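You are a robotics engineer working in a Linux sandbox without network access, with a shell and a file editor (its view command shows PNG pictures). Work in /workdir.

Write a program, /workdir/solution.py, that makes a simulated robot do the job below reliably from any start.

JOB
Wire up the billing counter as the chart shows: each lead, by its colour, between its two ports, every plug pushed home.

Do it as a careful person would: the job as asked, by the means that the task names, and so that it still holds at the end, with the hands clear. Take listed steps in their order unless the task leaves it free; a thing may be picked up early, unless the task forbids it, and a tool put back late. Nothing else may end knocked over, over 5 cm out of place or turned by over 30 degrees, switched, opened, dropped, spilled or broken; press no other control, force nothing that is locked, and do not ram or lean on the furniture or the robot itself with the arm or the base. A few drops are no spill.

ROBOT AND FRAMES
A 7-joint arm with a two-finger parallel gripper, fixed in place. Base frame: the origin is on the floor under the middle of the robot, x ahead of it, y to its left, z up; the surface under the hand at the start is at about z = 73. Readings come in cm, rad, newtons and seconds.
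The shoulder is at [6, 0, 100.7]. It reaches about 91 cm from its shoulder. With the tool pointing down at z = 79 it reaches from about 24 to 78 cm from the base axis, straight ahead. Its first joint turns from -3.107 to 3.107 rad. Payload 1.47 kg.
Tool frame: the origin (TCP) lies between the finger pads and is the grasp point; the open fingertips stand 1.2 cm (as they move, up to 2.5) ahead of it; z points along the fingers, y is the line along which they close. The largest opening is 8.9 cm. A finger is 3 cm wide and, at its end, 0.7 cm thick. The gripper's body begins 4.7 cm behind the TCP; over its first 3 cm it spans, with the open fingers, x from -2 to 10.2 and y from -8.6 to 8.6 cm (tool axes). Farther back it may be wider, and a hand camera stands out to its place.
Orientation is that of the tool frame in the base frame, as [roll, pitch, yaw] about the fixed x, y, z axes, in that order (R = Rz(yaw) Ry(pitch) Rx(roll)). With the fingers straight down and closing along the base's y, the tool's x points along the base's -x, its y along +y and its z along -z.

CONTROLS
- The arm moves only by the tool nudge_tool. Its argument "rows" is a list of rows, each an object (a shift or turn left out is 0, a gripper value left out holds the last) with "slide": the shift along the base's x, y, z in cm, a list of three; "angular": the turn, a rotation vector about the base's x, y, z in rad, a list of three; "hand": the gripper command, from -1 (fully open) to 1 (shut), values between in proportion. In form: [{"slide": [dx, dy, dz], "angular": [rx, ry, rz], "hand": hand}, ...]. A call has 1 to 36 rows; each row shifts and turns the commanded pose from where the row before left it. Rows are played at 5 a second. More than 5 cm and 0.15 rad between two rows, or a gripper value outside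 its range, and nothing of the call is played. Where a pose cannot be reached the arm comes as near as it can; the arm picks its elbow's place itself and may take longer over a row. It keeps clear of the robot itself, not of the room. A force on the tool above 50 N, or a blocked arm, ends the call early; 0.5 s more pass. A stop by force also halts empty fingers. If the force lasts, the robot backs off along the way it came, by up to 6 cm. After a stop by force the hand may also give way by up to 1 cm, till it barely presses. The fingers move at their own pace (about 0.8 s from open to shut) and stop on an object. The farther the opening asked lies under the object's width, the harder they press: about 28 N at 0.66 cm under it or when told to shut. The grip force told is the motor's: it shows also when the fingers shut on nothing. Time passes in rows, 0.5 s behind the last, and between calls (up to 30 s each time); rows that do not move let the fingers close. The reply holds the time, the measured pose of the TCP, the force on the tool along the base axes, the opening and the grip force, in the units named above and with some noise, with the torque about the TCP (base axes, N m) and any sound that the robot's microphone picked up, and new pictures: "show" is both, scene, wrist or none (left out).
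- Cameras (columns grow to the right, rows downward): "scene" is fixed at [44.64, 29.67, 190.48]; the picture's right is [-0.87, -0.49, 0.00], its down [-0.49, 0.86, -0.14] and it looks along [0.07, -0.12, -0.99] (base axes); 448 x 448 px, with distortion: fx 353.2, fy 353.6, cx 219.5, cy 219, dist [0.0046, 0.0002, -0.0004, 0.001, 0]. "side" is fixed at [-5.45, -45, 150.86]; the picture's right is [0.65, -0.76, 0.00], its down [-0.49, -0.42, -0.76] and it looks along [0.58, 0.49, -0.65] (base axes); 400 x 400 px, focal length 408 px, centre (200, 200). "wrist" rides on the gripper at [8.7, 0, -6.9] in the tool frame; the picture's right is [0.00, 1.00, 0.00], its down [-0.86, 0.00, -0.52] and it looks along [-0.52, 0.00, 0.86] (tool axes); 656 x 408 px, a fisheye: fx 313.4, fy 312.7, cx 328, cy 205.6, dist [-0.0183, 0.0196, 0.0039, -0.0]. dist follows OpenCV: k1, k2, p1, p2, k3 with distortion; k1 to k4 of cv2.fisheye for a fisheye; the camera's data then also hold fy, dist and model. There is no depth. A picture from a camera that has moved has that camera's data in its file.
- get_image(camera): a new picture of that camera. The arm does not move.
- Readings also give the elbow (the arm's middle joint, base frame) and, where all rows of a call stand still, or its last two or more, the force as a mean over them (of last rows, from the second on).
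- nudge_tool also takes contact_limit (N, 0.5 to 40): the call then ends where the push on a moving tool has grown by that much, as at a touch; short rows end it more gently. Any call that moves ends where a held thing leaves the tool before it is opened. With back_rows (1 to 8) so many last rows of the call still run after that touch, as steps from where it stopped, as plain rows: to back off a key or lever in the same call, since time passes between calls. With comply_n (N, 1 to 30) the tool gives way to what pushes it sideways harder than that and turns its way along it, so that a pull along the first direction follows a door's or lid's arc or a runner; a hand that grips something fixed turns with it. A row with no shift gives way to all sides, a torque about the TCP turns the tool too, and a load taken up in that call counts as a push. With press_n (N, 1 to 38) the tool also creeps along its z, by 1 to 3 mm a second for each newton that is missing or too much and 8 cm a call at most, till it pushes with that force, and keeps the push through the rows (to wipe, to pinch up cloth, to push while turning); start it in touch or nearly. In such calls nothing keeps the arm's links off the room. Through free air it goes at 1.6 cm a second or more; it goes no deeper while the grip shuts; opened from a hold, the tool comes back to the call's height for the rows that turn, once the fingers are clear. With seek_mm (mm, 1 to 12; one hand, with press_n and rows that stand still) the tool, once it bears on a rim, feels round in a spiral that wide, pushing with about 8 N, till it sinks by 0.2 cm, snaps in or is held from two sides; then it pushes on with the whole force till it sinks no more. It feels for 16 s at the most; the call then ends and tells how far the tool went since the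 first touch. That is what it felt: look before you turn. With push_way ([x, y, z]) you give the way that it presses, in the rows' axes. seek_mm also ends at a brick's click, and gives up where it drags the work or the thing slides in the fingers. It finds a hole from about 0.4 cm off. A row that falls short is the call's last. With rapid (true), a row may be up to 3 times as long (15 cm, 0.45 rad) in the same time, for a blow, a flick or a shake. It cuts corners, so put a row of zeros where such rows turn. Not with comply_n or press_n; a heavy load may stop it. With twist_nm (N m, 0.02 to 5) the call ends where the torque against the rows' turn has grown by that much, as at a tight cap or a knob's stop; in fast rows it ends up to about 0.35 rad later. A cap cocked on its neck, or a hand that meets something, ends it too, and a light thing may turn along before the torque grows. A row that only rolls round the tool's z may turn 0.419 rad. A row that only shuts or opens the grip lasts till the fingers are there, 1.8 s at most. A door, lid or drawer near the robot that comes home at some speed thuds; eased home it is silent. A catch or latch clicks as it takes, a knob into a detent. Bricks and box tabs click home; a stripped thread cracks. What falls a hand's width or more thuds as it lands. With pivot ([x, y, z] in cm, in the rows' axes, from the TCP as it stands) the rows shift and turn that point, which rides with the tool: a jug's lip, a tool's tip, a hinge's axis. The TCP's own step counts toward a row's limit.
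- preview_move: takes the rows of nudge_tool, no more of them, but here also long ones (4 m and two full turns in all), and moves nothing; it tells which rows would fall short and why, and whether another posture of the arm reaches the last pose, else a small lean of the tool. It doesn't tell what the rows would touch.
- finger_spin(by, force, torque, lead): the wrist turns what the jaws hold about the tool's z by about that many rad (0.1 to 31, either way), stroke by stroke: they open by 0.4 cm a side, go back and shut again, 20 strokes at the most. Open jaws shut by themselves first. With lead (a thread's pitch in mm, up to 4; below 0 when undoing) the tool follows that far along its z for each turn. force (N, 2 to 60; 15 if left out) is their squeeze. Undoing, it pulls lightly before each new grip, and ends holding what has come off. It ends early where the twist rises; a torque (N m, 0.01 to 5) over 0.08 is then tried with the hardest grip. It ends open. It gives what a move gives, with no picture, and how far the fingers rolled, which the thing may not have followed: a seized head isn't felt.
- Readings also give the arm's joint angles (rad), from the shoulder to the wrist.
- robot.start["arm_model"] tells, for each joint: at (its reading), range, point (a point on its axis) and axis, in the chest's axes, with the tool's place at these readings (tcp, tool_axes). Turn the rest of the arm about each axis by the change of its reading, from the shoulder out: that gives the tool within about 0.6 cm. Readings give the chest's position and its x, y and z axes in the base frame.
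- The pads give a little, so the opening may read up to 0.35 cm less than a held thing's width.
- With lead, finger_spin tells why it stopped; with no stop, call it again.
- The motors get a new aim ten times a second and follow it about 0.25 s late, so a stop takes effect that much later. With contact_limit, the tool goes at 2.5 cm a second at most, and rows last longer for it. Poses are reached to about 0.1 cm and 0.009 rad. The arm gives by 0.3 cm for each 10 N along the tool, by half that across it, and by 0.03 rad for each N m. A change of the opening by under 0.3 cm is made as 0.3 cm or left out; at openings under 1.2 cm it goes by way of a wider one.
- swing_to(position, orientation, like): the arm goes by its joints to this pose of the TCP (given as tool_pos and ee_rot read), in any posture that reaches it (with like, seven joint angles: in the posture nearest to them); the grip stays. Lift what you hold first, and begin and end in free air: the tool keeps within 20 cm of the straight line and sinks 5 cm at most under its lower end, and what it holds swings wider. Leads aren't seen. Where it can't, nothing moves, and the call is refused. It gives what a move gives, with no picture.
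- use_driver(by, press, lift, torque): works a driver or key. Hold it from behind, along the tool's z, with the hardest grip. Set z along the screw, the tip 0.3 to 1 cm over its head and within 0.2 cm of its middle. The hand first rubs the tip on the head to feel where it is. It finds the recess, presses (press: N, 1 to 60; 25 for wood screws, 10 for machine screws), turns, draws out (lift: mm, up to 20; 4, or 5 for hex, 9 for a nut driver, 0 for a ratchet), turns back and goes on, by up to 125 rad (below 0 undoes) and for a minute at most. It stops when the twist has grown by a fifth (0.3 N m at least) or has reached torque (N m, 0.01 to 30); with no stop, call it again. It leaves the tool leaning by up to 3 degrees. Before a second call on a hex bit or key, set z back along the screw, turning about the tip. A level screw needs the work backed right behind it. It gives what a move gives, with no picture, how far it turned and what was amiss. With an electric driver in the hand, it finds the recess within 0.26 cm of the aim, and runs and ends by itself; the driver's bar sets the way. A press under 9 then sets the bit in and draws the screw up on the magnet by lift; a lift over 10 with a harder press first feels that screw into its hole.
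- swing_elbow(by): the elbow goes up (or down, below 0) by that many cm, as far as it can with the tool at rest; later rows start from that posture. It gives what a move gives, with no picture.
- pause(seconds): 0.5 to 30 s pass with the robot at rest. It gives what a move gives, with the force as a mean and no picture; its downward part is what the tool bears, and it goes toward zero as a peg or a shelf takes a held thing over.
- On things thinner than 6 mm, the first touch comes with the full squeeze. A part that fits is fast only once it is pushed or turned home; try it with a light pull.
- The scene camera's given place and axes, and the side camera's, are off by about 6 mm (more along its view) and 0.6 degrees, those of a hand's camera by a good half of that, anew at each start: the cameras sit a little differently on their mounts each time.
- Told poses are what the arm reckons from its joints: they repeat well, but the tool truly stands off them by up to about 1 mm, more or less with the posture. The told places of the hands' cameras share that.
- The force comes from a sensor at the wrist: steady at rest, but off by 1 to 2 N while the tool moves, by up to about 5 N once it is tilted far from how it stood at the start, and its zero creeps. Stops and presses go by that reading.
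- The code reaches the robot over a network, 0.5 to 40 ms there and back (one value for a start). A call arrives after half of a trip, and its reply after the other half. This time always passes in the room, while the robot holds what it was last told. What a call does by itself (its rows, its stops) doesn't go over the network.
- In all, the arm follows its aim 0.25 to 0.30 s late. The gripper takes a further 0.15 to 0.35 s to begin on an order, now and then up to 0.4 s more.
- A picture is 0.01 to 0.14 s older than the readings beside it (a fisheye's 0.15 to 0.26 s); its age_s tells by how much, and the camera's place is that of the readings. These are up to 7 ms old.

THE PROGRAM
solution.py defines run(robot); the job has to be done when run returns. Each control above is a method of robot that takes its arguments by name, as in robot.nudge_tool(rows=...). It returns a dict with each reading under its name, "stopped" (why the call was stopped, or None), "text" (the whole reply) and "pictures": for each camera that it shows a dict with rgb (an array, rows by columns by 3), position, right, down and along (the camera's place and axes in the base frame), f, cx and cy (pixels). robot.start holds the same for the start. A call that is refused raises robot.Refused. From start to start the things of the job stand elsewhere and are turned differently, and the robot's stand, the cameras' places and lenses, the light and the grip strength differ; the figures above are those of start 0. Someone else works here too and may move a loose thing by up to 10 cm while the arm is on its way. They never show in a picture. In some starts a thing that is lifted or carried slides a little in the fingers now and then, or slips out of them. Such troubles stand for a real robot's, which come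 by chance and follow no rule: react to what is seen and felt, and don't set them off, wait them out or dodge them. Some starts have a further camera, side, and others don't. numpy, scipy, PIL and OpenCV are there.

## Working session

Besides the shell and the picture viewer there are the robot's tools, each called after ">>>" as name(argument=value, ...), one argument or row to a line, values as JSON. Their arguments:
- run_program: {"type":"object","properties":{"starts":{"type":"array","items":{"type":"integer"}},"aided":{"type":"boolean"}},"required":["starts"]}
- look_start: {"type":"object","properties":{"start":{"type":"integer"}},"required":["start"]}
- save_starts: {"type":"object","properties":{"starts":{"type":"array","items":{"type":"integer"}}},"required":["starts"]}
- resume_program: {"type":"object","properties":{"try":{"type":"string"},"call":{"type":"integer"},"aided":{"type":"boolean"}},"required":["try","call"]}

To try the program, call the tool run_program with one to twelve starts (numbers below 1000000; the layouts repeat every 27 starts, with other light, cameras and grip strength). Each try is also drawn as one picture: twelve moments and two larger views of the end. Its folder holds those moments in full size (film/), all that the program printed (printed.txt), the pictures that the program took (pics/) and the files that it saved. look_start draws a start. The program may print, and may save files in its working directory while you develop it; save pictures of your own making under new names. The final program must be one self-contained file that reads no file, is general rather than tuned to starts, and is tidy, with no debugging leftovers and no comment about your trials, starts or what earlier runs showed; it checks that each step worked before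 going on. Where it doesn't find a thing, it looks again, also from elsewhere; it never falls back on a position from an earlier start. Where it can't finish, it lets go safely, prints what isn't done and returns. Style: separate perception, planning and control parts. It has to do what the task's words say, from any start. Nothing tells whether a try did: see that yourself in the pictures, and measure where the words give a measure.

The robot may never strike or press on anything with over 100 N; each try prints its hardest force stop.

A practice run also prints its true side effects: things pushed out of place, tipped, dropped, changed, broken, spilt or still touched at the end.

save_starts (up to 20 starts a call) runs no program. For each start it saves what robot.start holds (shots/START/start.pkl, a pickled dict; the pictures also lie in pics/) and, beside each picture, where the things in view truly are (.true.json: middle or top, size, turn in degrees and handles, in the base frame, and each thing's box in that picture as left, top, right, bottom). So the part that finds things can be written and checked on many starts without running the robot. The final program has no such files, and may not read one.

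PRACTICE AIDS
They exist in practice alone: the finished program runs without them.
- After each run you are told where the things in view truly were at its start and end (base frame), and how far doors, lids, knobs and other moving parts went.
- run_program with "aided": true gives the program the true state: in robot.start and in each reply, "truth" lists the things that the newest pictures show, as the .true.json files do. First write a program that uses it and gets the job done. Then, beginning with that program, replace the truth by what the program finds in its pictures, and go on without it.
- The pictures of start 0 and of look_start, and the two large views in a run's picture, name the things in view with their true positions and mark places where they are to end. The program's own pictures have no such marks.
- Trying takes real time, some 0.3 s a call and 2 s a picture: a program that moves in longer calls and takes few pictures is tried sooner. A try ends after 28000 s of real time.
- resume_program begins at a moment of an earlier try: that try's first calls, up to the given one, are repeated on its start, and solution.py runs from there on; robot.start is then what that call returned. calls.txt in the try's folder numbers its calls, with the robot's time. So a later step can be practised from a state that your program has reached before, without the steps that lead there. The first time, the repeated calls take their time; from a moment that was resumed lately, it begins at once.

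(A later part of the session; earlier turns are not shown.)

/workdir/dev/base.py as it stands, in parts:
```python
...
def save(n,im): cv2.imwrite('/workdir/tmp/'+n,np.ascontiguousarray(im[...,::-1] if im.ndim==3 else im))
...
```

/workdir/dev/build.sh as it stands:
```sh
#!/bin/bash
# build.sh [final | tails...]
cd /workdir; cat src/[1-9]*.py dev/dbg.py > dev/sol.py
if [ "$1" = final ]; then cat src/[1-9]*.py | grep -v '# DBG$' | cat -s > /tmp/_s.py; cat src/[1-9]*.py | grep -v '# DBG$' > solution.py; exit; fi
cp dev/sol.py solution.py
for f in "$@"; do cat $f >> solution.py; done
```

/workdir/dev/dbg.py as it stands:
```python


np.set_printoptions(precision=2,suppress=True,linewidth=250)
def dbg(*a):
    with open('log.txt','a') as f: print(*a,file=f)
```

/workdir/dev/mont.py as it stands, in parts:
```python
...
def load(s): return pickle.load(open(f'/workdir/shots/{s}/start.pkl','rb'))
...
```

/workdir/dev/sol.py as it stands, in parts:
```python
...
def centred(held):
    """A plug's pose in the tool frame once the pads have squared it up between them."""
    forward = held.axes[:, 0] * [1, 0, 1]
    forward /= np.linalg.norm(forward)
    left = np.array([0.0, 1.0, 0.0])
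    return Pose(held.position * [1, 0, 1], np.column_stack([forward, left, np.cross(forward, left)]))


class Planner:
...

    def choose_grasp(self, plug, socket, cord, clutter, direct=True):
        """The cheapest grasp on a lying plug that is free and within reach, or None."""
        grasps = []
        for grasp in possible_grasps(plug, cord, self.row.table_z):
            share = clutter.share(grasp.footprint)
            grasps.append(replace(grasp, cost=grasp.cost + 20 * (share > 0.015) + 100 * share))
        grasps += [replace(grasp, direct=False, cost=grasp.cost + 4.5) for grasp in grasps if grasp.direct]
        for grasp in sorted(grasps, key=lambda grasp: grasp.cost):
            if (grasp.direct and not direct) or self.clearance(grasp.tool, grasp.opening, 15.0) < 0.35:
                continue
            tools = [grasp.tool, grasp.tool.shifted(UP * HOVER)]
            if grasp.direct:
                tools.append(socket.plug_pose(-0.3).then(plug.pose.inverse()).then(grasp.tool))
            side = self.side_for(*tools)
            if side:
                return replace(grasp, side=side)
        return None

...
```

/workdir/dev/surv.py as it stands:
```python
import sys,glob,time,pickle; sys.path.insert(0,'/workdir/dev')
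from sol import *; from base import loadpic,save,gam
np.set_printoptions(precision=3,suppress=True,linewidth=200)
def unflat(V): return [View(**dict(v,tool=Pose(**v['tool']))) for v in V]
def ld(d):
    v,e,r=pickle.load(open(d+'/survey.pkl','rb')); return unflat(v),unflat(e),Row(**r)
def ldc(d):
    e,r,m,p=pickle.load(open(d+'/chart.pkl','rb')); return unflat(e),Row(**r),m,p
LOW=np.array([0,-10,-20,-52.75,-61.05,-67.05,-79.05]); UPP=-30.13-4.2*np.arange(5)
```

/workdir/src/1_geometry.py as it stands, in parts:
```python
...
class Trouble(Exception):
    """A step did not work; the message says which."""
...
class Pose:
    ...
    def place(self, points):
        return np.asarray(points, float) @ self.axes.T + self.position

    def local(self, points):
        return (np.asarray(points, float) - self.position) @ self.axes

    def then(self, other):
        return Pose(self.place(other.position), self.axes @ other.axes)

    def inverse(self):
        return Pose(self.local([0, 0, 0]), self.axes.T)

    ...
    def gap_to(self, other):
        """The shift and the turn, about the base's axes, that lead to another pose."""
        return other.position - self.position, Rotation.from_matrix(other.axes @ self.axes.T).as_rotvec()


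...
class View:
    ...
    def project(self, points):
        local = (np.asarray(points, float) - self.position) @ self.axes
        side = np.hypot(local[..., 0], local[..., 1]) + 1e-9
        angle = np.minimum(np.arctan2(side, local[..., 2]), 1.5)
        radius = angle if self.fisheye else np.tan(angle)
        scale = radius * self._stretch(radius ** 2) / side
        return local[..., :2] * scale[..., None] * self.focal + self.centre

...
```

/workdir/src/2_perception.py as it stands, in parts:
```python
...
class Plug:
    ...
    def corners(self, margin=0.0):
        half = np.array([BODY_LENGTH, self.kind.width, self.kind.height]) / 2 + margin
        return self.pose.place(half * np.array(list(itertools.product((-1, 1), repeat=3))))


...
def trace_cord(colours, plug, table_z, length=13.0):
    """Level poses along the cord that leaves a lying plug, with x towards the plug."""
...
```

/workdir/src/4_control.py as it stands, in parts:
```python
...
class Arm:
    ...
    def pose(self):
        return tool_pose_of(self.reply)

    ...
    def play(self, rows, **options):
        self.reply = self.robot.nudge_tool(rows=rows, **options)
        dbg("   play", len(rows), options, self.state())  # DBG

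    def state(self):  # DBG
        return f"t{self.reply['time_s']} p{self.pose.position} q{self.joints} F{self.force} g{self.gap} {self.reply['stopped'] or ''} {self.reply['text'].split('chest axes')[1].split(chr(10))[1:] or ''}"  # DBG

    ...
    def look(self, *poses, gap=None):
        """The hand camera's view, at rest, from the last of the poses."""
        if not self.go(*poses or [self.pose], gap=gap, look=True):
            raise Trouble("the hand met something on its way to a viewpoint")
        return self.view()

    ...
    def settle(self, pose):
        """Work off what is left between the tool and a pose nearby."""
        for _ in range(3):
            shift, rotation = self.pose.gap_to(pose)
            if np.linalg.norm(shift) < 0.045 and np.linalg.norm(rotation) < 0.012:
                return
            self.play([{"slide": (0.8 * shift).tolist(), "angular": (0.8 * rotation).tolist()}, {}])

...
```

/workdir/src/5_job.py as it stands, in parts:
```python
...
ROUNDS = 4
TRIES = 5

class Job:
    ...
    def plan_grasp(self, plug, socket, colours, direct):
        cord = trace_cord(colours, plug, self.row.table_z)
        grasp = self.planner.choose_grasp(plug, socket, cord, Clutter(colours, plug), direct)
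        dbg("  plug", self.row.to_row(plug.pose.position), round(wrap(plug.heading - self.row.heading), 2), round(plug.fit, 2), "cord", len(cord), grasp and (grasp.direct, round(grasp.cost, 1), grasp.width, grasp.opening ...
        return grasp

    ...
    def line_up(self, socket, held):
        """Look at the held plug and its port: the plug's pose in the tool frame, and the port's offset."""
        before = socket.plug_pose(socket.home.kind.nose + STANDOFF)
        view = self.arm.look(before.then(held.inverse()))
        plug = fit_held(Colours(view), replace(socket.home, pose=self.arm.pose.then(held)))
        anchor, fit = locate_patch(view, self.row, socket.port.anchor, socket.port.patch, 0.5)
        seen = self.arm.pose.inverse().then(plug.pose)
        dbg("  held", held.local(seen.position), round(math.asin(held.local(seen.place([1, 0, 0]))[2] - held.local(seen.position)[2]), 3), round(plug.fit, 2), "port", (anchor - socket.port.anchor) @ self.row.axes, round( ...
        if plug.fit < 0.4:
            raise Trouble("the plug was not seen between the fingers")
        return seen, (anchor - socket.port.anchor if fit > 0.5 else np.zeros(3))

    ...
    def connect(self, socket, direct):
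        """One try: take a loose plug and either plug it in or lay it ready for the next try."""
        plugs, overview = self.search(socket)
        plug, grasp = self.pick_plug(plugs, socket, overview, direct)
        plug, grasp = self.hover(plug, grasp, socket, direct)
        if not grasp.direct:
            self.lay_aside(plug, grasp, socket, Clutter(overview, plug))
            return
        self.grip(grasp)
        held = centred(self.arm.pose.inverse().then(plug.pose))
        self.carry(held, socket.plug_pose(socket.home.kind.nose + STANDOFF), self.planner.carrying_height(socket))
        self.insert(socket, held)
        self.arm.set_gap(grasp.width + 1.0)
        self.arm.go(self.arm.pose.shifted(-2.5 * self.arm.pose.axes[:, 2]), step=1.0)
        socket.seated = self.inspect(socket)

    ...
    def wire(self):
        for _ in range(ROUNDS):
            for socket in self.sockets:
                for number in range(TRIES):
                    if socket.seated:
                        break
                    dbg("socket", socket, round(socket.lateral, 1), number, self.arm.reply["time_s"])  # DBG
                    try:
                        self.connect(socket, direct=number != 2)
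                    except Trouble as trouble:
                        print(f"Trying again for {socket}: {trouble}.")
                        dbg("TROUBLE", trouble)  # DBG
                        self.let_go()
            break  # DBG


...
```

```bash
cd /workdir; grep -n -B7 -A8 "held" runs/013_start0/log.txt | sed -n 1,20p | cut -c1-250; head -5 runs/013_start0/calls.txt | cut -c1-200; cat runs/013_start0/pics/002_wrist.json | head -c 900; ls runs/013_start0/pics | wc -l
```

```text
32-   play 5 {'contact_limit': 6} t74.0 p[55.11 34.32 76.01] q[ 0.72  0.63 -0.08  1.86 -0.29  0.51 -2.06] F[-0.8  0.2  0.1] g3.76  
33-   play 2 {} t74.9 p[55.15 34.25 76.01] q[ 0.72  0.62 -0.09  1.87 -0.29  0.5  -2.05] F[-0.7  0.3  0.1] g3.76  
34-   play 2 {} t75.9 p[55.09 34.36 75.89] q[ 0.72  0.63 -0.08  1.86 -0.29  0.51 -2.06] F[-0.5  0.2  0.1] g3.76  
35-   play 2 {} t76.9 p[55.12 34.25 76.02] q[ 0.72  0.63 -0.08  1.86 -0.29  0.51 -2.06] F[-0.5  0.2  0.2] g3.76  
36-   play 1 {} t78.2 p[55.12 34.25 76.01] q[ 0.72  0.63 -0.08  1.86 -0.29  0.51 -2.06] F[-0.5  0.3  0. ] g2.21  
37-   play 15 {'contact_limit': 12} t89.3 p[54.93 49.57 79.39] q[ 0.82  0.86  0.03  1.33 -0.28  0.8  -2.12] F[-0.3  0.3 -0.1] g2.21  
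38-   play 4 {'show': 'wrist'} t90.7 p[54.95 49.48 79.38] q[ 0.81  0.86  0.03  1.33 -0.28  0.8  -2.13] F[-0.5  0.5 -0.2] g2.21  
39:  held [-0.96 -0.1   0.6 ] -0.121 0.78 port [-0.   -0.01 -0.03] 0.87
40-TROUBLE the blue plug of the lower row did not go in
41-   play 2 {'contact_limit': 10} t93.7 p[49.36 49.48 79.37] q[ 0.9   0.73 -0.01  1.55 -0.29  0.72 -2.05] F[-0.3  0.5  0.1] g2.21  
42-   play 4 {'contact_limit': 5} t95.8 p[49.36 49.57 76.98] q[ 0.9   0.78 -0.01  1.55 -0.3   0.68 -2.03] F[-0.8  0.6  2. ] g2.21 stopped in row 4: the force on the tool changed by as much as was asked; the commanded pose now lies on the row's line, 
43-   play 1 {} t96.9 p[49.34 49.49 76.9 ] q[ 0.9   0.78 -0.01  1.55 -0.3   0.67 -2.03] F[-0.7  0.3 -0.1] g3.4  
44-socket the blue plug of the lower row 49.4 1 96.9
45-   play 7 {} t99.0 p[39.86 45.03 97.01] q[ 0.92  0.21  0.09  1.82 -0.27  0.99 -2.01] F[-0.4  0.2  0.2] g3.4  
46-   swing 1 t101.0 p[39.91 30.66 96.98] q[ 0.72 -0.04  0.01  2.08  0.    1.1  -2.41] F[ 0.3 -0.2  0.4] g3.4  
47-   play 4 {'show': 'wrist'} t103.4 p[39.91 30.67 96.98] q[ 0.72 -0.04  0.01  2.08  0.    1.1  -2.41] F[ 0.1 -0.2  0.4] g8.84  
--
83-   play 10 {'show': 'wrist'} t152.7 p[48.65 37.31 81.91] q[ 0.72  0.39  0.01  2.07 -0.19  0.46 -2.63] F[-0.2  0.2  0.2] g3.8  
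84-  plug [-11.5   37.73   0.65] 0.4 0.92 cord 13 (np.True_, 1.4, 2.2, 3.8000000000000003, 1, 0.25)
85-   play 1 {'contact_limit': 12} t155.1 p[48.7  37.34 78.49] q[ 0.72  0.46  0.    2.08 -0.23  0.37 -2.61] F[-0.4  0.2  0.3] g3.8  
1 1.5 s nudge_tool
2 3.4 s swing_to
3 5.5 s nudge_tool
4 8.4 s nudge_tool
5 10.7 s nudge_tool
290cat: runs/013_start0/pics/002_wrist.json: No such file or directory
```

```bash
cd /workdir; cat >> dev/dbg.py <<'E'
import pickle
_kept=[0]
def _flat(o):
    if isinstance(o,(list,tuple)): return [_flat(x) for x in o]
    if hasattr(o,'__dataclass_fields__'): return {'_c':type(o).__name__,**{k:_flat(v) for k,v in vars(o).items() if k!='partner'}}
    return o
def _unflat(o):
    if isinstance(o,list): return [_unflat(x) for x in o]
    if isinstance(o,dict) and '_c' in o: return globals()[o['_c']](**{k:_unflat(v) for k,v in o.items() if k!='_c'})
    return o
def keep(name,*o):
    _kept[0]+=1; f=f'k{_kept[0]:03d}_{name}.pkl'; pickle.dump(_flat(o),open(f,'wb')); dbg('    kept',f)
def kept(f): return _unflat(pickle.load(open(f,'rb')))
E
python3 - <<'E'
p='/workdir/src/5_job.py'; s=open(p).read()
s=s.replace('''        if plug.fit < 0.4:
            raise Trouble("the plug was not seen between the fingers")
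        return seen,''','''        keep("held", view, replace(socket.home, pose=self.arm.pose.then(held)))  # DBG
        if plug.fit < 0.4:
            raise Trouble("the plug was not seen between the fingers")
        return held,''')
s=s.replace('''        held = centred(self.arm.pose.inverse().then(plug.pose))
''','''        held = centred(self.arm.pose.inverse().then(plug.pose))
        keep("shut", self.arm.look(), replace(socket.home, pose=self.arm.pose.then(held)))  # DBG
''')
s=s.replace('''        cord = trace_cord(colours, plug, self.row.table_z)
''','''        cord = trace_cord(colours, plug, self.row.table_z)
        keep("plug", colours.view, plug, self.row)  # DBG
''')
s=s.replace('TRIES = 5','TRIES = 3').replace('direct=number != 2','direct=True')
open(p,'w').write(s)
p='/workdir/src/4_control.py'; s=open(p).read()
s=s.replace('''        for _ in range(3):
            shift, rotation = self.pose.gap_to(pose)
            if np.linalg.norm(shift) < 0.045 and np.linalg.norm(rotation) < 0.012:
                return
            self.play([{"slide": (0.8 * shift).tolist(), "angular": (0.8 * rotation).tolist()}, {}])''','''        for _ in range(3):
            shift, rotation = self.pose.gap_to(pose)
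            if np.abs(shift).max() < 0.06 and np.linalg.norm(rotation) < 0.012:
                return
            self.play([{"slide": (0.6 * shift).tolist(), "angular": (0.6 * rotation).tolist()}, {}])''')
s=s.replace("{self.reply['stopped'] or ''}","{(self.reply['stopped'] or '')[:70]}")
open(p,'w').write(s)
E
sed -i 's/        print(f"Trying again for {socket}: {trouble}.")/        pass/' src/5_job.py; bash dev/build.sh
```

```text
(no output)
```

>>> run_program(
  starts=[0,1,2,4],
)

```text
start 0: the program ran to its end; ended at 833 s after 340 calls; force stops 0; side effects: none; picture: runs/014_start0/film.png
truly, at the start (base frame, cm): yellow lead middle [34.6, 40.2, 73.4]; yellow plug middle [46.5, 48.9, 73.7], turned -66.0 degrees; yellow plug middle [48.0, 42.4, 73.8], turned -64.0 degrees; blue lead middle [42.4, 34.3, 73.3]; blue plug middle [56.4, 34.1, 73.6], turned -100.0 degrees; blue plug middle [54.6, 27.2, 73.6], turned -106.0 degrees; purple lead middle [36.5, 10.2, 73.4]; purple plug middle [49.9, 14.8, 73.6], turned -86.0 degrees; purple plug middle [50.2, 7.5, 73.6], turned -85.0 degrees; green lead middle [42.5, 4.1, 73.3]; green plug middle [56.6, 1.9, 73.7], turned -114.0 degrees; green plug middle [53.7, -4.7, 73.7], turned -114.0 degrees; red lead middle [35.6, -16.5, 73.3]; red plug middle [46.8, -8.0, 73.7], turned -68.0 degrees; red plug middle [49.6, -14.7, 73.7], turned -68.0 degrees; orange lead middle [34.1, -26.5, 73.3]
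truly, at the end (base frame, cm): yellow lead middle [49.3, 27.0, 77.8]; yellow plug middle [60.1, 15.2, 83.4], turned -90.0 degrees; yellow plug middle [60.1, 39.5, 77.0], turned -90.0 degrees; blue lead middle [47.3, 22.9, 75.8]; blue plug middle [57.1, 36.7, 73.6], turned -49.0 degrees; blue plug middle [59.9, 19.4, 83.3], turned -90.0 degrees; purple lead middle [47.5, 19.9, 76.9]; purple plug middle [59.9, 29.4, 77.0], turned -87.0 degrees; purple plug middle [59.9, 11.0, 83.4], turned -90.0 degrees; green lead middle [48.2, -2.7, 75.1]; green plug middle [60.1, -3.2, 77.0], turned -90.0 degrees; green plug middle [60.1, -11.5, 77.0], turned -91.0 degrees; red lead middle [50.3, -11.5, 77.0]; red plug middle [60.0, 2.6, 83.4], turned -90.0 degrees; red plug middle [60.0, -29.4, 77.0], turned -92.0 degrees; orange lead middle [49.2, -7.6, 76.9]
Not done: the blue plug of the lower row

start 1: the program ran to its end; ended at 814 s after 322 calls; force stops 0; side effects: none; picture: runs/014_start1/film.png
truly, at the start (base frame, cm): yellow lead middle [43.4, 57.9, 73.3]; yellow plug middle [57.7, 58.4, 73.7], turned -103.0 degrees; yellow plug middle [56.1, 51.4, 73.7], turned -102.0 degrees; blue lead middle [38.5, 47.8, 73.3]; blue plug middle [51.5, 42.4, 73.6], turned -127.0 degrees; blue plug middle [47.1, 36.6, 73.6], turned -127.0 degrees; purple lead middle [38.6, 31.7, 73.3]; purple plug middle [52.0, 27.4, 73.6], turned -123.0 degrees; purple plug middle [48.1, 21.3, 73.6], turned -123.0 degrees; green lead middle [38.4, 14.4, 73.3]; green plug middle [52.6, 13.1, 73.7], turned -110.0 degrees; green plug middle [50.2, 6.3, 73.7], turned -110.0 degrees; red lead middle [38.6, -3.8, 73.3]; red plug middle [52.5, -5.8, 73.7], turned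 -113.0 degrees; red plug middle [49.7, -12.4, 73.7], turned -113.0 degrees; orange lead middle [43.0, -17.8, 73.3]
truly, at the end (base frame, cm): yellow lead middle [43.0, 43.5, 74.1]; yellow plug middle [51.0, 49.9, 73.7], turned -86.0 degrees; yellow plug middle [60.1, 44.5, 77.0], turned -90.0 degrees; blue lead middle [43.6, 46.8, 73.8]; blue plug middle [59.8, 54.4, 76.9], turned -86.0 degrees; blue plug middle [51.2, 33.1, 73.6], turned -110.0 degrees; purple lead middle [47.6, 24.4, 76.9]; purple plug middle [59.9, 34.5, 77.0], turned -90.0 degrees; purple plug middle [59.9, 16.0, 83.5], turned -89.0 degrees; green lead middle [49.0, -7.2, 75.0]; green plug middle [60.1, 1.8, 77.0], turned -89.0 degrees; green plug middle [60.1, -6.5, 77.0], turned -90.0 degrees; red lead middle [43.8, -18.3, 74.1]; red plug middle [52.5, -5.9, 73.7], turned -73.0 degrees; red plug middle [60.0, -24.5, 77.0], turned -90.0 degrees; orange lead middle [51.7, 0.7, 77.2]
Not done: the blue plug of the upper row, the yellow plug of the upper row, the red plug of the upper row

start 2: the program ran to its end; ended at 855 s after 351 calls; force stops 0; side effects: none; picture: runs/014_start2/film.png
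truly, at the start (base frame, cm): yellow lead middle [40.1, 42.8, 73.3]; yellow plug middle [54.2, 44.9, 73.7], turned -96.0 degrees; yellow plug middle [53.4, 37.7, 73.7], turned -96.0 degrees; blue lead middle [42.1, 22.2, 73.3]; blue plug middle [55.4, 26.8, 73.6], turned -86.0 degrees; blue plug middle [56.0, 19.7, 73.6], turned -86.0 degrees; purple lead middle [39.1, 11.7, 73.3]; purple plug middle [53.1, 9.6, 73.6], turned -113.0 degrees; purple plug middle [50.2, 3.0, 73.6], turned -113.0 degrees; green lead middle [41.1, -6.2, 73.3]; green plug middle [54.6, -1.9, 73.7], turned -87.0 degrees; green plug middle [55.0, -9.1, 73.7], turned -87.0 degrees; red lead middle [38.7, -16.8, 73.4]; red plug middle [52.7, -12.8, 73.7], turned -91.0 degrees; red plug middle [51.8, -19.9, 73.7], turned -87.0 degrees; orange lead middle [36.3, -26.1, 73.4]
truly, at the end (base frame, cm): yellow lead middle [50.7, 22.2, 77.3]; yellow plug middle [60.1, 10.2, 83.3], turned -90.0 degrees; yellow plug middle [60.1, 34.5, 77.0], turned -89.0 degrees; blue lead middle [49.6, 28.3, 76.5]; blue plug middle [59.9, 44.4, 77.0], turned -86.0 degrees; blue plug middle [59.9, 14.4, 83.4], turned -90.0 degrees; purple lead middle [47.5, 15.3, 77.2]; purple plug middle [59.9, 24.5, 77.0], turned -89.0 degrees; purple plug middle [59.9, 6.0, 83.5], turned -90.0 degrees; green lead middle [47.0, -11.6, 75.4]; green plug middle [60.1, -8.2, 77.0], turned -90.0 degrees; green plug middle [60.1, -16.5, 77.0], turned -90.0 degrees; red lead middle [44.5, -23.6, 74.4]; red plug middle [50.6, -5.8, 73.7], turned -40.0 degrees; red plug middle [59.9, -34.4, 77.0], turned -93.0 degrees; orange lead middle [44.1, -28.1, 74.1]
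Not done: the red plug of the upper row, the orange plug of the upper row

start 4: the program ran to its end; ended at 932 s after 420 calls; force stops 0; side effects: none; picture: runs/014_start4/film.png
truly, at the start (base frame, cm): yellow lead middle [29.9, 46.3, 73.3]; yellow plug middle [43.2, 51.4, 73.7], turned -84.0 degrees; yellow plug middle [44.0, 44.2, 73.7], turned -84.0 degrees; blue lead middle [35.0, 27.1, 73.3]; blue plug middle [47.9, 32.6, 73.6], turned -82.0 degrees; blue plug middle [49.0, 25.5, 73.6], turned -82.0 degrees; purple lead middle [31.3, 15.0, 73.3]; purple plug middle [44.7, 20.9, 73.6], turned -79.0 degrees; purple plug middle [44.7, 14.3, 73.6], turned -78.0 degrees; green lead middle [35.1, 6.0, 73.4]; green plug middle [49.3, 7.3, 73.7], turned -99.0 degrees; green plug middle [48.1, 0.4, 73.7], turned -105.0 degrees; red lead middle [35.4, -8.1, 73.3]; red plug middle [48.4, -13.6, 73.7], turned -128.0 degrees; red plug middle [44.0, -19.3, 73.7], turned -128.0 degrees; orange lead middle [37.5, -26.3, 73.3]
truly, at the end (base frame, cm): yellow lead middle [46.3, 27.2, 77.3]; yellow plug middle [55.1, 39.5, 77.0], turned -89.0 degrees; yellow plug middle [55.1, 15.2, 83.4], turned -90.0 degrees; blue lead middle [44.6, 34.3, 76.1]; blue plug middle [54.7, 49.3, 77.0], turned -84.0 degrees; blue plug middle [54.8, 19.5, 83.3], turned -94.0 degrees; purple lead middle [42.6, 20.2, 76.6]; purple plug middle [54.9, 29.5, 77.0], turned -90.0 degrees; purple plug middle [54.9, 11.0, 83.3], turned -90.0 degrees; green lead middle [43.8, -11.8, 74.9]; green plug middle [55.1, -3.2, 77.0], turned -89.0 degrees; green plug middle [55.1, -11.5, 77.0], turned -90.0 degrees; red lead middle [39.2, -9.4, 75.8]; red plug middle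 [54.9, 2.5, 83.3], turned -88.0 degrees; red plug middle [38.5, -30.3, 73.7], turned -160.0 degrees; orange lead middle [46.5, -5.7, 78.5]
Not done: the red plug of the lower row, the purple plug of the upper row, the red plug of the upper row
```

```bash
cd /workdir; for s in 0 1; do grep -v "^   " runs/014_start$s/log.txt | grep -v "^  plug\|^  held" | cut -c1-110 | sed 's/stopped in row 8: //' | uniq; done
```

```text
survey Row(heading=np.float64(0.0018229730950754138), distance=61.41533127989944, table_z=73.0) [-0.12 -0.04  
socket the blue plug of the lower row 49.4 0 53.2
  out [ 0.68 -0.1   0.17] [-9.8 -2.4  1.5] None
  out [ 0.45 -0.01  0.02] [-13.8  -5.    8.8] None
  out [ 0.46 -0.05  0.03] [-23.2 -10.   12.9] None
  out [ 0.34 -0.09  0.22] [-30.5 -12.6  12.7] None
  out [-0.51 -0.08  0.85] [-35.2 -12.4   9.3] None
  seated 0.68 0.91
socket the blue plug of the lower row 49.4 1 124.7
TROUBLE the lead caught on something
socket the blue plug of the lower row 49.4 2 164.2
socket the yellow plug of the lower row 39.4 0 187.8
  out [ 0.57 -0.07 -0.01] [-9.7 -2.2  2.9] None
  out [ 0.04 -0.06 -0.02] [-24.9  -8.2   9.1] None
  seated -0.01 0.91
socket the purple plug of the lower row 29.4 0 225.1
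  out [ 0.65 -0.08  0.02] [-10.4  -1.9   4. ] None
  out [ 0.45  0.03 -0.17] [-12.7   0.9   6.1] None
  out [ 0.37  0.01 -0.17] [-24.6  -3.   11.6] None
  out [ 0.   -0.02 -0.02] [-30.3  -3.   11.5] None
  seated -0.15 0.86
socket the green plug of the lower row -3.4 0 287.4
  out [ 0.58 -0.1   0.07] [-6.4  1.   1. ] None
  out [-0.09 -0.08  0.06] [-25.1   0.6   9.6] None
  seated 0.03 0.9
socket the green plug of the lower row -11.7 0 340.3
  out [ 0.77 -0.11  0.01] [-8.   1.7  2.9] None
  out [ 0.12 -0.11  0.03] [-24.7   3.5  10.7] None
  seated 0.03 0.91
socket the orange plug of the lower row -17.6 0 386.9
  out [ 0.56 -0.05  0.1 ] [-9.2  2.4  2. ] None
  out [-0.01 -0.05  0.1 ] [-24.2   5.5   9.2] None
  seated 0.1 0.91
socket the red plug of the lower row -29.7 0 429.3
  out [ 0.55 -0.08  0.11] [-9.5  4.3  3.4] None
  out [ 0.05 -0.09  0.04] [-22.9   8.2   9.3] None
  seated 0.19 0.89
socket the blue plug of the upper row 19.3 0 474.0
TROUBLE the fingers came down on something
socket the blue plug of the upper row 19.3 1 495.4
  out [ 0.64 -0.06  0.11] [-11.   -1.2   2.6] None
  out [ 0.43 -0.15 -0.03] [-8.9 -4.5  2. ] None
  out [ 0.42 -0.14 -0.04] [-24.   -7.9   8.5] None
  out [ 0.4  -0.13 -0.03] [-32.6  -9.8  11.4] None
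  out [-0.41 -0.11  0.15] [-35.7 -10.5  12. ] None
  seated 0.25 0.8
socket the yellow plug of the upper row 15.1 0 570.0
  out [ 0.46 -0.1   0.06] [-8.5 -0.3  2.7] None
  out [-0.   -0.13  0.07] [-24.2  -1.1   9. ] None
  seated -0.0 0.9
socket the purple plug of the upper row 10.9 0 626.5
  out [ 0.49 -0.09  0.03] [-10.    0.9   3.5] None
  out [-0.12 -0.08  0.04] [-25.1  -0.4   9. ] None
  seated -0.06 0.88
socket the red plug of the upper row 2.5 0 666.4
socket the red plug of the upper row 2.5 1 696.0
  out [ 0.62 -0.09  0.03] [-10.4   2.    3. ] None
  out [ 0.02 -0.08  0.07] [-22.9   3.4   7. ] None
  seated 0.13 0.89
socket the orange plug of the upper row 6.7 0 758.2
  out [ 0.57 -0.06  0.03] [-10.5  -0.6   4.2] None
  out [ 0.02 -0.08  0.09] [-23.   -1.5   9.4] None
  seated 0.08 0.9
survey Row(heading=np.float64(0.002113449300617777), distance=61.51409187437383, table_z=73.0) [ 0.21 -0.03 -0
socket the blue plug of the lower row 54.4 0 49.6
  out [ 0.73 -0.18  0.03] [-10.1  -3.9   2.9] None
  out [ 0.39  0.01 -0.1 ] [-0.6  0.3 -0.1] it sank and bears again, or is held from two side
  out [ 0.23 -0.01 -0.13] [-24.4 -12.4   8.6] None
  out [-0.11 -0.03 -0.08] [-29.7 -13.4   8.7] None
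  seated -0.13 0.89
socket the yellow plug of the lower row 44.6 0 104.1
  out [0.54 0.11 0.09] [-9.1 -5.6  2.7] None
  out [-0.03  0.11  0.08] [-25.4 -12.1   8.2] None
  seated 0.07 0.9
socket the purple plug of the lower row 34.5 0 146.6
  out [ 0.76 -0.02  0.11] [-9.  -2.8  3.1] None
  out [0.53 0.13 0.07] [-8.8 -0.5  1.2] None
  out [0.33 0.1  0.03] [-23.5  -6.9   8.8] None
  out [-0.1   0.05  0.06] [-30.6  -8.6  10.1] None
  seated -0.04 0.9
socket the green plug of the lower row 1.8 0 206.2
  out [ 1.23 -0.04  0.08] [-9.2 -0.1  2.7] None
  out [0.37 0.08 0.07] [-1.  -0.2 -0.3] it sank and bears again, or is held from two sides; 
  out [-0.06  0.09  0.1 ] [-23.5  -1.7  10.6] None
  seated 0.21 0.9
socket the green plug of the lower row -6.5 0 251.6
socket the green plug of the lower row -6.5 1 278.1
  out [ 1.15 -0.01  0.14] [-9.3 -0.3  2.9] None
  out [ 0.32  0.12 -0.03] [-0.9 -0.6 -0.2] it sank and bears again, or is held from two side
  out [-0.15  0.15 -0.03] [-24.    0.5   9.9] None
  seated 0.11 0.91
socket the orange plug of the lower row -12.5 0 328.9
  out [0.69 0.05 0.06] [-9.8  0.3  3.6] None
  out [0.54 0.25 0.1 ] [-14.6   0.4   3.3] None
  out [0.4  0.27 0.07] [-23.4   1.7   6.9] None
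  out [0.02 0.21 0.14] [-30.6   3.7   9.5] None
  seated 0.1 0.83
socket the red plug of the lower row -24.5 0 393.2
  out [ 0.41  0.09 -0.07] [-9.7  0.8  3.8] None
  out [-0.    0.13  0.01] [-23.8   3.7   8.3] None
  seated 0.07 0.88
socket the blue plug of the upper row 24.4 0 439.5
TROUBLE the blue plug was not where it had been seen
socket the blue plug of the upper row 24.4 1 477.5
TROUBLE the blue plug was not where it had been seen
socket the blue plug of the upper row 24.4 2 511.8
TROUBLE the blue plug was not where it had been seen
socket the yellow plug of the upper row 20.2 0 546.4
TROUBLE a pose was out of the arm's reach
socket the yellow plug of the upper row 20.2 1 556.1
socket the yellow plug of the upper row 20.2 2 583.7
socket the purple plug of the upper row 16.0 0 605.0
  out [0.61 0.06 0.03] [-9.8 -2.4  4.3] None
  out [ 0.35  0.16 -0.01] [-7.1  1.2  2.2] None
  out [-0.06  0.14 -0.02] [-22.9  -0.6   8.7] None
  seated 0.02 0.87
socket the red plug of the upper row 7.6 0 663.4
TROUBLE the red plug was not where it had been seen
socket the red plug of the upper row 7.6 1 685.5
TROUBLE the red plug was not where it had been seen
socket the red plug of the upper row 7.6 2 708.9
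TROUBLE the red plug was not where it had been seen
socket the orange plug of the upper row 11.8 0 736.1
  out [0.7  0.09 0.02] [-10.7  -1.6   2.7] None
  out [0.57 0.13 0.09] [-6.1  3.3  0.7] None
  out [0.03 0.13 0.08] [-24.7   1.5   9.5] None
  seated 0.02 0.89
```

```bash
cd /workdir; grep -h "press_n\|^socket\|seated\|TROUBLE" runs/014_start4/log.txt | sed "s/'push_way': \[[^]]*\]//; s/q\[[^]]*\]//" | cut -c1-150 | head -64; grep -c snap runs/014_start*/log.txt;  grep -c seated runs/014_start*/log.txt
```

```text
socket the blue plug of the lower row 49.4 0 50.0
   play 8 {'press_n': 10.0, } t83.8 p[53.1  49.55 79.38]  F[-10.3  -4.7   2. ] g2.21  
   play 8 {'press_n': 14.0, , 'seek_mm': 3} t94.8 p[53.26 49.44 79.39]  F[-0.6 -1.5 -0.1] g2.21 stopped in row 8: it sank and bears again, or is held 
   play 8 {'press_n': 24.0, } t96.9 p[53.81 49.49 79.43]  F[-24.  -12.6   9.7] g2.21  ['heard: snap']
  seated 0.1 0.92
socket the yellow plug of the lower row 39.5 0 105.0
   play 8 {'press_n': 10.0, } t136.3 p[53.15 39.55 79.19]  F[-9.7 -5.3  5.4] g1.68  
   play 8 {'press_n': 24.0, } t138.4 p[53.76 39.58 79.22]  F[-23.1 -11.5  10.4] g1.73  ['heard: snap']
  seated 0.28 0.9
socket the purple plug of the lower row 29.4 0 145.6
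   play 8 {'press_n': 10.0, } t175.2 p[53.3  29.5  79.42]  F[-10.1  -2.6   3.6] g1.8  
   play 8 {'press_n': 24.0, } t177.3 p[53.84 29.53 79.39]  F[-24.6  -7.8  10. ] g1.8  ['heard: snap']
  seated -0.04 0.91
socket the green plug of the lower row -3.3 0 185.4
   play 8 {'press_n': 10.0, } t228.3 p[53.21 -3.22 79.26]  F[-11.3  -1.1   3.2] g1.68  
   play 8 {'press_n': 24.0, } t230.4 p[53.8  -3.2  79.22]  F[-23.7  -1.2   8.2] g1.68  ['heard: snap']
  seated 0.1 0.9
socket the green plug of the lower row -11.7 0 238.6
socket the green plug of the lower row -11.7 1 270.9
   play 8 {'press_n': 10.0, } t304.7 p[ 53.13 -11.57  79.25]  F[-10.2   0.9   3.9] g1.73  
   play 8 {'press_n': 24.0, } t306.8 p[ 53.76 -11.56  79.22]  F[-23.9   2.4  10. ] g1.68  ['heard: snap']
  seated 0.15 0.91
socket the orange plug of the lower row -17.6 0 315.4
   play 8 {'press_n': 10.0, } t347.1 p[ 53.32 -17.51  79.39]  F[-9.9 -0.1  2.7] g1.8  
   play 8 {'press_n': 24.0, } t349.2 p[ 53.82 -17.54  79.41]  F[-22.3   1.8   9. ] g1.8  ['heard: snap']
  seated 0.29 0.89
socket the red plug of the lower row -29.6 0 357.4
socket the red plug of the lower row -29.6 1 386.7
socket the red plug of the lower row -29.6 2 439.6
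socket the blue plug of the upper row 19.3 0 472.7
   play 8 {'press_n': 10.0, } t508.0 p[53.33 19.43 85.69]  F[-9.4 -2.1  3.8] g2.21  
   play 8 {'press_n': 24.0, } t510.2 p[53.83 19.44 85.7 ]  F[-25.6  -3.8  10.4] g2.21  ['heard: snap']
  seated 0.13 0.88
socket the yellow plug of the upper row 15.1 0 518.3
TROUBLE the lead caught on something
socket the yellow plug of the upper row 15.1 1 561.0
TROUBLE a pose was out of the arm's reach
socket the yellow plug of the upper row 15.1 2 563.9
   play 8 {'press_n': 10.0, } t603.6 p[52.5  15.2  85.59]  F[-9.1 -1.1  3.4] g1.73  
   play 8 {'press_n': 24.0, } t605.7 p[53.01 15.23 85.55]  F[-23.   -2.3   9.5] g1.73  ['heard: snap']
  seated 0.05 0.88
socket the purple plug of the upper row 10.9 0 613.8
   play 8 {'press_n': 10.0, } t644.5 p[53.29 10.98 85.69]  F[-8.3 -0.8  1.9] g1.8  
   play 8 {'press_n': 24.0, } t646.7 p[53.82 10.99 85.73]  F[-23.5  -1.1   9.7] g1.8  ['heard: snap']
  seated 0.35 0.89
socket the purple plug of the upper row 10.9 1 654.8
TROUBLE no loose purple plug was found
socket the purple plug of the upper row 10.9 2 686.7
TROUBLE no loose purple plug was found
socket the red plug of the upper row 2.5 0 722.4
   play 8 {'press_n': 10.0, } t772.5 p[53.39  2.59 85.67]  F[-9.1 -0.4  5.2] g1.39  
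   play 8 {'press_n': 24.0, } t774.6 p[53.85  2.61 85.63]  F[-23.8   0.8  12.8] g1.39  ['heard: snap']
  seated 0.35 0.87
socket the red plug of the upper row 2.5 1 781.6
TROUBLE the lead caught on something
socket the red plug of the upper row 2.5 2 830.9
socket the orange plug of the upper row 6.7 0 870.7
   play 8 {'press_n': 10.0, } t914.3 p[52.88  6.72 85.8 ]  F[-10.   -1.7   5.7] g1.8  
   play 8 {'press_n': 14.0, , 'seek_mm': 3} t920.9 p[53.32  6.82 85.93]  F[-0.6 -1.2 -0.4] g1.8 stopped in row 8: it sank and bears again, or is held 
   play 8 {'press_n': 24.0, } t923.1 p[53.8   6.83 85.94]  F[-26.6  -2.1  11.3] g1.8  ['heard: snap']
  seated 0.16 0.87
runs/014_start0/log.txt:11
runs/014_start1/log.txt:9
runs/014_start2/log.txt:10
runs/014_start4/log.txt:11
runs/014_start0/log.txt:12
runs/014_start1/log.txt:9
runs/014_start2/log.txt:10
runs/014_start4/log.txt:11
```

```bash
cd /workdir; grep -n -m1 -B3 "press_n" runs/014_start0/log.txt | cut -c1-200; grep -n " 8[0-9]\.[0-9] s\| 9[0-9]\.[0-9] s" runs/014_start0/calls.txt
cat > dev/tail_x.py <<'E'

def run(robot):
    class A(Arm):
        def __init__(s,r): s.robot,s.reply,s.mount=r,r.start,np.zeros(6)
    a=A(robot); f=np.array([1.,0,0]); p0=a.pose
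    def show(w):
        s,r=p0.gap_to(a.pose); print(w,s.round(2),(r*100).round(1),a.force,a.reply['wrist_torque'],a.reply['text'].split('chest axes')[1].split('\n')[1:],(a.reply['stopped'] or '')[:50])
    try:
        for n in (10,18,24,30):
            a.play([{}]*8,press_n=n,push_way=f.tolist(),comply_n=2); show(f'comply {n}')
    except robot.Refused as e: print(e)
E
bash dev/build.sh dev/tail_x.py
```

```text
44-  held [-0.9  -0.1   0.57] -0.052 0.78 port [ 0.   -0.01 -0.02] 0.86
45-    kept k005_held.pkl
46-   play 3 {} t90.3 p[57.3  49.52 79.29] q[ 0.79  0.92  0.04  1.22 -0.28  0.84 -2.17] F[-0.6  0.6 -0.4] g2.21  
47:   play 8 {'press_n': 10.0, 'push_way': [0.9999983383850075, 0.00182297208538216, 0.0]} t92.5 p[57.89 49.62 79.18] q[ 0.78  0.95  0.04  1.17 -0.27  0.87 -2.18] F[-9.8 -2.4  1.5] g2.21  
33:33 87.6 s nudge_tool
34:34 88.9 s nudge_tool
35:35 90.3 s nudge_tool
36:36 92.5 s nudge_tool
```

>>> resume_program(
  try="014_start0",
  call=35,
)

```text
start 0: the program ran to its end; ended at 99 s after 4 calls; force stops 0; side effects: till blue lead a is still touched; picture: runs/015_start0/film.png
truly, at the start (base frame, cm): yellow lead middle [34.6, 40.2, 73.4]; yellow plug middle [46.5, 48.9, 73.7], turned -66.0 degrees; yellow plug middle [48.0, 42.4, 73.8], turned -64.0 degrees; blue lead middle [42.4, 34.3, 73.3]; blue plug middle [56.4, 34.1, 73.6], turned -100.0 degrees; blue plug middle [54.6, 27.2, 73.6], turned -106.0 degrees; purple lead middle [36.5, 10.2, 73.4]; purple plug middle [49.9, 14.8, 73.6], turned -86.0 degrees; purple plug middle [50.2, 7.5, 73.6], turned -85.0 degrees; green lead middle [42.5, 4.1, 73.3]; green plug middle [56.6, 1.9, 73.7], turned -114.0 degrees; green plug middle [53.7, -4.7, 73.7], turned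 -114.0 degrees; red lead middle [35.6, -16.5, 73.3]; red plug middle [46.8, -8.0, 73.7], turned -68.0 degrees; red plug middle [49.6, -14.7, 73.7], turned -68.0 degrees; orange lead middle [34.1, -26.5, 73.3]
truly, at the end (base frame, cm): yellow lead middle [33.7, 42.4, 73.3]; yellow plug middle [46.5, 48.9, 73.7], turned -67.0 degrees; yellow plug middle [47.4, 43.1, 73.7], turned -83.0 degrees; blue lead middle [44.9, 40.9, 74.1]; blue plug middle [59.9, 49.5, 77.0], turned -90.0 degrees; blue plug middle [54.7, 27.2, 73.6], turned -113.0 degrees; purple lead middle [36.5, 10.2, 73.4]; purple plug middle [49.9, 14.8, 73.6], turned -86.0 degrees; purple plug middle [50.2, 7.5, 73.6], turned -85.0 degrees; green lead middle [42.5, 4.1, 73.3]; green plug middle [56.6, 1.9, 73.7], turned -114.0 degrees; green plug middle [53.7, -4.7, 73.7], turned -114.0 degrees; red lead middle [35.6, -16.5, 73.3]; red plug middle [46.8, -8.0, 73.7], turned -68.0 degrees; red plug middle [49.6, -14.7, 73.7], turned -68.0 degrees; orange lead middle [34.1, -26.5, 73.3]
comply 10 [ 0.63  0.1  -0.08] [-0.   1.4 -0.5] [-9.2 -1.1  1.5] [-0.13, 0.05, -0.06] [] 
comply 18 [ 0.83  0.08 -0.01] [-0.5  3.3 -0.3] [-15.    0.2   1.2] [-0.07, 0.26, -0.01] [] 
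comply 24 [1.4  0.11 0.05] [-0.8  4.7 -0.2] [-25.1  -2.5   3.3] [-0.11, 0.48, -0.14] ['heard: snap'] 
comply 30 [1.45 0.1  0.1 ] [-0.5  6.3  0.1] [-28.7  -0.6   1.4] [-0.05, 0.67, -0.19] []
```

```bash
cd /workdir; cat > dev/tail_x.py <<'E'

def run(robot):
    class A(Arm):
        def __init__(s,r): s.robot,s.reply,s.mount=r,r.start,np.zeros(6)
    a=A(robot); f=np.array([1.,0,0]); p0=a.pose
    piv=np.array([3.0,0,-2.25]); nose=p0.local(p0.position+piv)
    def show(w):
        s,r=p0.gap_to(a.pose); print(w,(a.pose.place(nose)-p0.place(nose)).round(2),(r*100).round(1),a.force,a.reply['wrist_torque'],a.reply['text'].split('chest axes')[1].split('\n')[1:],(a.reply['stopped'] or '')[:50])
    def back():
        a.play([{}]*8,press_n=1,push_way=f.tolist(),comply_n=2); show('rest')
    try:
        for n in (10,18):
            a.play([{}]*8,press_n=n,push_way=f.tolist(),comply_n=2,pivot=piv.tolist()); show(f'pivot {n}')
        back()
        for n in (10,18):
            r=a.pose.gap_to(p0)[1]
            a.play([{'slide':[0.01,0,0],'angular':(r/8).tolist()}]*8,press_n=n,push_way=f.tolist(),comply_n=2,pivot=piv.tolist()); show(f'rows {n}')
        back()
        for n in (10,10,18,18,24,24,30,30):
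            r=a.pose.gap_to(p0)[1]
            a.play([{'slide':(a.force*[0,0.015,0.015]).tolist(),'angular':(r*0.6).tolist()}]+[{}]*6,press_n=n,push_way=f.tolist(),pivot=piv.tolist()); show(f'own {n}')
    except robot.Refused as e: print(e)
E
bash dev/build.sh dev/tail_x.py
```

```text
(no output)
```

>>> resume_program(
  try="014_start0",
  call=35,
)

```text
start 0: the program ran to its end; ended at 119 s after 14 calls; force stops 0; side effects: till blue lead a is still touched; picture: runs/016_start0/film.png
truly, at the start (base frame, cm): yellow lead middle [34.6, 40.2, 73.4]; yellow plug middle [46.5, 48.9, 73.7], turned -66.0 degrees; yellow plug middle [48.0, 42.4, 73.8], turned -64.0 degrees; blue lead middle [42.4, 34.3, 73.3]; blue plug middle [56.4, 34.1, 73.6], turned -100.0 degrees; blue plug middle [54.6, 27.2, 73.6], turned -106.0 degrees; purple lead middle [36.5, 10.2, 73.4]; purple plug middle [49.9, 14.8, 73.6], turned -86.0 degrees; purple plug middle [50.2, 7.5, 73.6], turned -85.0 degrees; green lead middle [42.5, 4.1, 73.3]; green plug middle [56.6, 1.9, 73.7], turned -114.0 degrees; green plug middle [53.7, -4.7, 73.7], turned -114.0 degrees; red lead middle [35.6, -16.5, 73.3]; red plug middle [46.8, -8.0, 73.7], turned -68.0 degrees; red plug middle [49.6, -14.7, 73.7], turned -68.0 degrees; orange lead middle [34.1, -26.5, 73.3]
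truly, at the end (base frame, cm): yellow lead middle [33.7, 42.4, 73.3]; yellow plug middle [46.5, 48.9, 73.7], turned -67.0 degrees; yellow plug middle [47.4, 43.1, 73.7], turned -83.0 degrees; blue lead middle [44.9, 40.9, 74.0]; blue plug middle [59.9, 49.5, 76.9], turned -90.0 degrees; blue plug middle [54.7, 27.2, 73.6], turned -114.0 degrees; purple lead middle [36.5, 10.2, 73.4]; purple plug middle [49.9, 14.8, 73.6], turned -86.0 degrees; purple plug middle [50.2, 7.5, 73.6], turned -85.0 degrees; green lead middle [42.5, 4.1, 73.3]; green plug middle [56.6, 1.9, 73.7], turned -114.0 degrees; green plug middle [53.7, -4.7, 73.7], turned -114.0 degrees; red lead middle [35.6, -16.5, 73.3]; red plug middle [46.8, -8.0, 73.7], turned -68.0 degrees; red plug middle [49.6, -14.7, 73.7], turned -68.0 degrees; orange lead middle [34.1, -26.5, 73.3]
pivot 10 [ 0.58  0.09 -0.12] [-0.2  1.   0.2] [-9.6 -1.3  1.6] [-0.13, 0.05, -0.07] [] 
pivot 18 [ 0.81  0.07 -0.12] [-0.   1.9  0.2] [-17.8  -2.4   2.1] [-0.17, 0.25, -0.11] [] 
rest [ 0.81  0.06 -0.13] [ 1.2 -0.7  1.5] [-2.5  1.9 -2.9] [-0.11, 0.1, 0.03] [] 
rows 10 [ 0.8   0.05 -0.12] [-0.2 -0.3  0.4] [-9.4 -0.1 -1. ] [-0.05, 0.17, -0.02] [] 
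rows 18 [ 0.8   0.07 -0.11] [ 0.4 -0.2 -0.4] [-17.7  -1.1   0.5] [-0.11, 0.33, -0.05] [] 
rest [ 0.8   0.04 -0.14] [ 0.7 -3.3 -0.3] [-0.7  2.3 -2.9] [-0.11, 0.12, 0.04] [] 
own 10 [ 0.8   0.06 -0.13] [ 0.3 -1.  -0.4] [-9.1 -1.8  1.2] [-0.16, 0.08, -0.1] [] 
own 10 [ 0.81  0.05 -0.13] [0.  0.  0.4] [-10.2  -1.6   0.4] [-0.13, 0.15, -0.09] [] 
own 18 [ 0.82  0.06 -0.12] [-0.2  0.5  0.3] [-17.9  -5.6   3.6] [-0.17, 0.18, -0.21] [] 
own 18 [ 0.81  0.07 -0.13] [-0.2  0.7  0.3] [-19.4  -5.7   3.5] [-0.18, 0.24, -0.21] [] 
own 24 [ 0.82  0.07 -0.14] [-0.4  0.4 -0.6] [-24.1  -7.3   5. ] [-0.14, 0.29, -0.23] [] 
own 24 [ 0.84  0.07 -0.14] [-0.2  0.4  0.5] [-23.   -4.2   2.9] [-0.19, 0.37, -0.17] [] 
own 30 [ 1.29  0.07 -0.12] [-0.2  1.2  0.2] [-29.6  -7.2   5.4] [-0.13, 0.52, -0.32] ['heard: snap'] 
own 30 [ 1.31  0.08 -0.11] [-0.   1.   0.2] [-31.   -7.4   5.1] [-0.14, 0.63, -0.2] []
```

```bash
cd /workdir/dev; cat > t_held.py <<'E'
from surv import *
def crop(v,p,k=5,h=44,lines=True):
    c=np.int32(v.project(p.pose.position)); im=gam(v.rgb,0.6)
    x0,y0=c[0]-h,c[1]-h-8
    im=cv2.resize(im[y0:y0+2*h+8,x0:x0+2*h],None,fx=k,fy=k,interpolation=cv2.INTER_CUBIC)
    if lines:
        q=(v.project(p.corners())-[x0,y0]+0.5)*k-0.5
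        for a in q: cv2.circle(im,(int(round(a[0])),int(round(a[1]))),2,(255,255,255),-1)
    return im[::-1,::-1]
if __name__=='__main__':
    rows=[]
    for s in (0,1,2,4):
        r=[];seen=set()
        for f in sorted(glob.glob(f'/workdir/runs/014_start{s}/k*_held.pkl')):
            v,p=kept(f)
            if p.colour in seen: continue
            seen.add(p.colour); r.append(crop(v,p,3))
        while len(r)<6: r.append(r[0]*0)
        rows.append(np.hstack(r))
    save('s.png',np.vstack(rows))
E
python3 t_held.py
```

```text
(no output)
```

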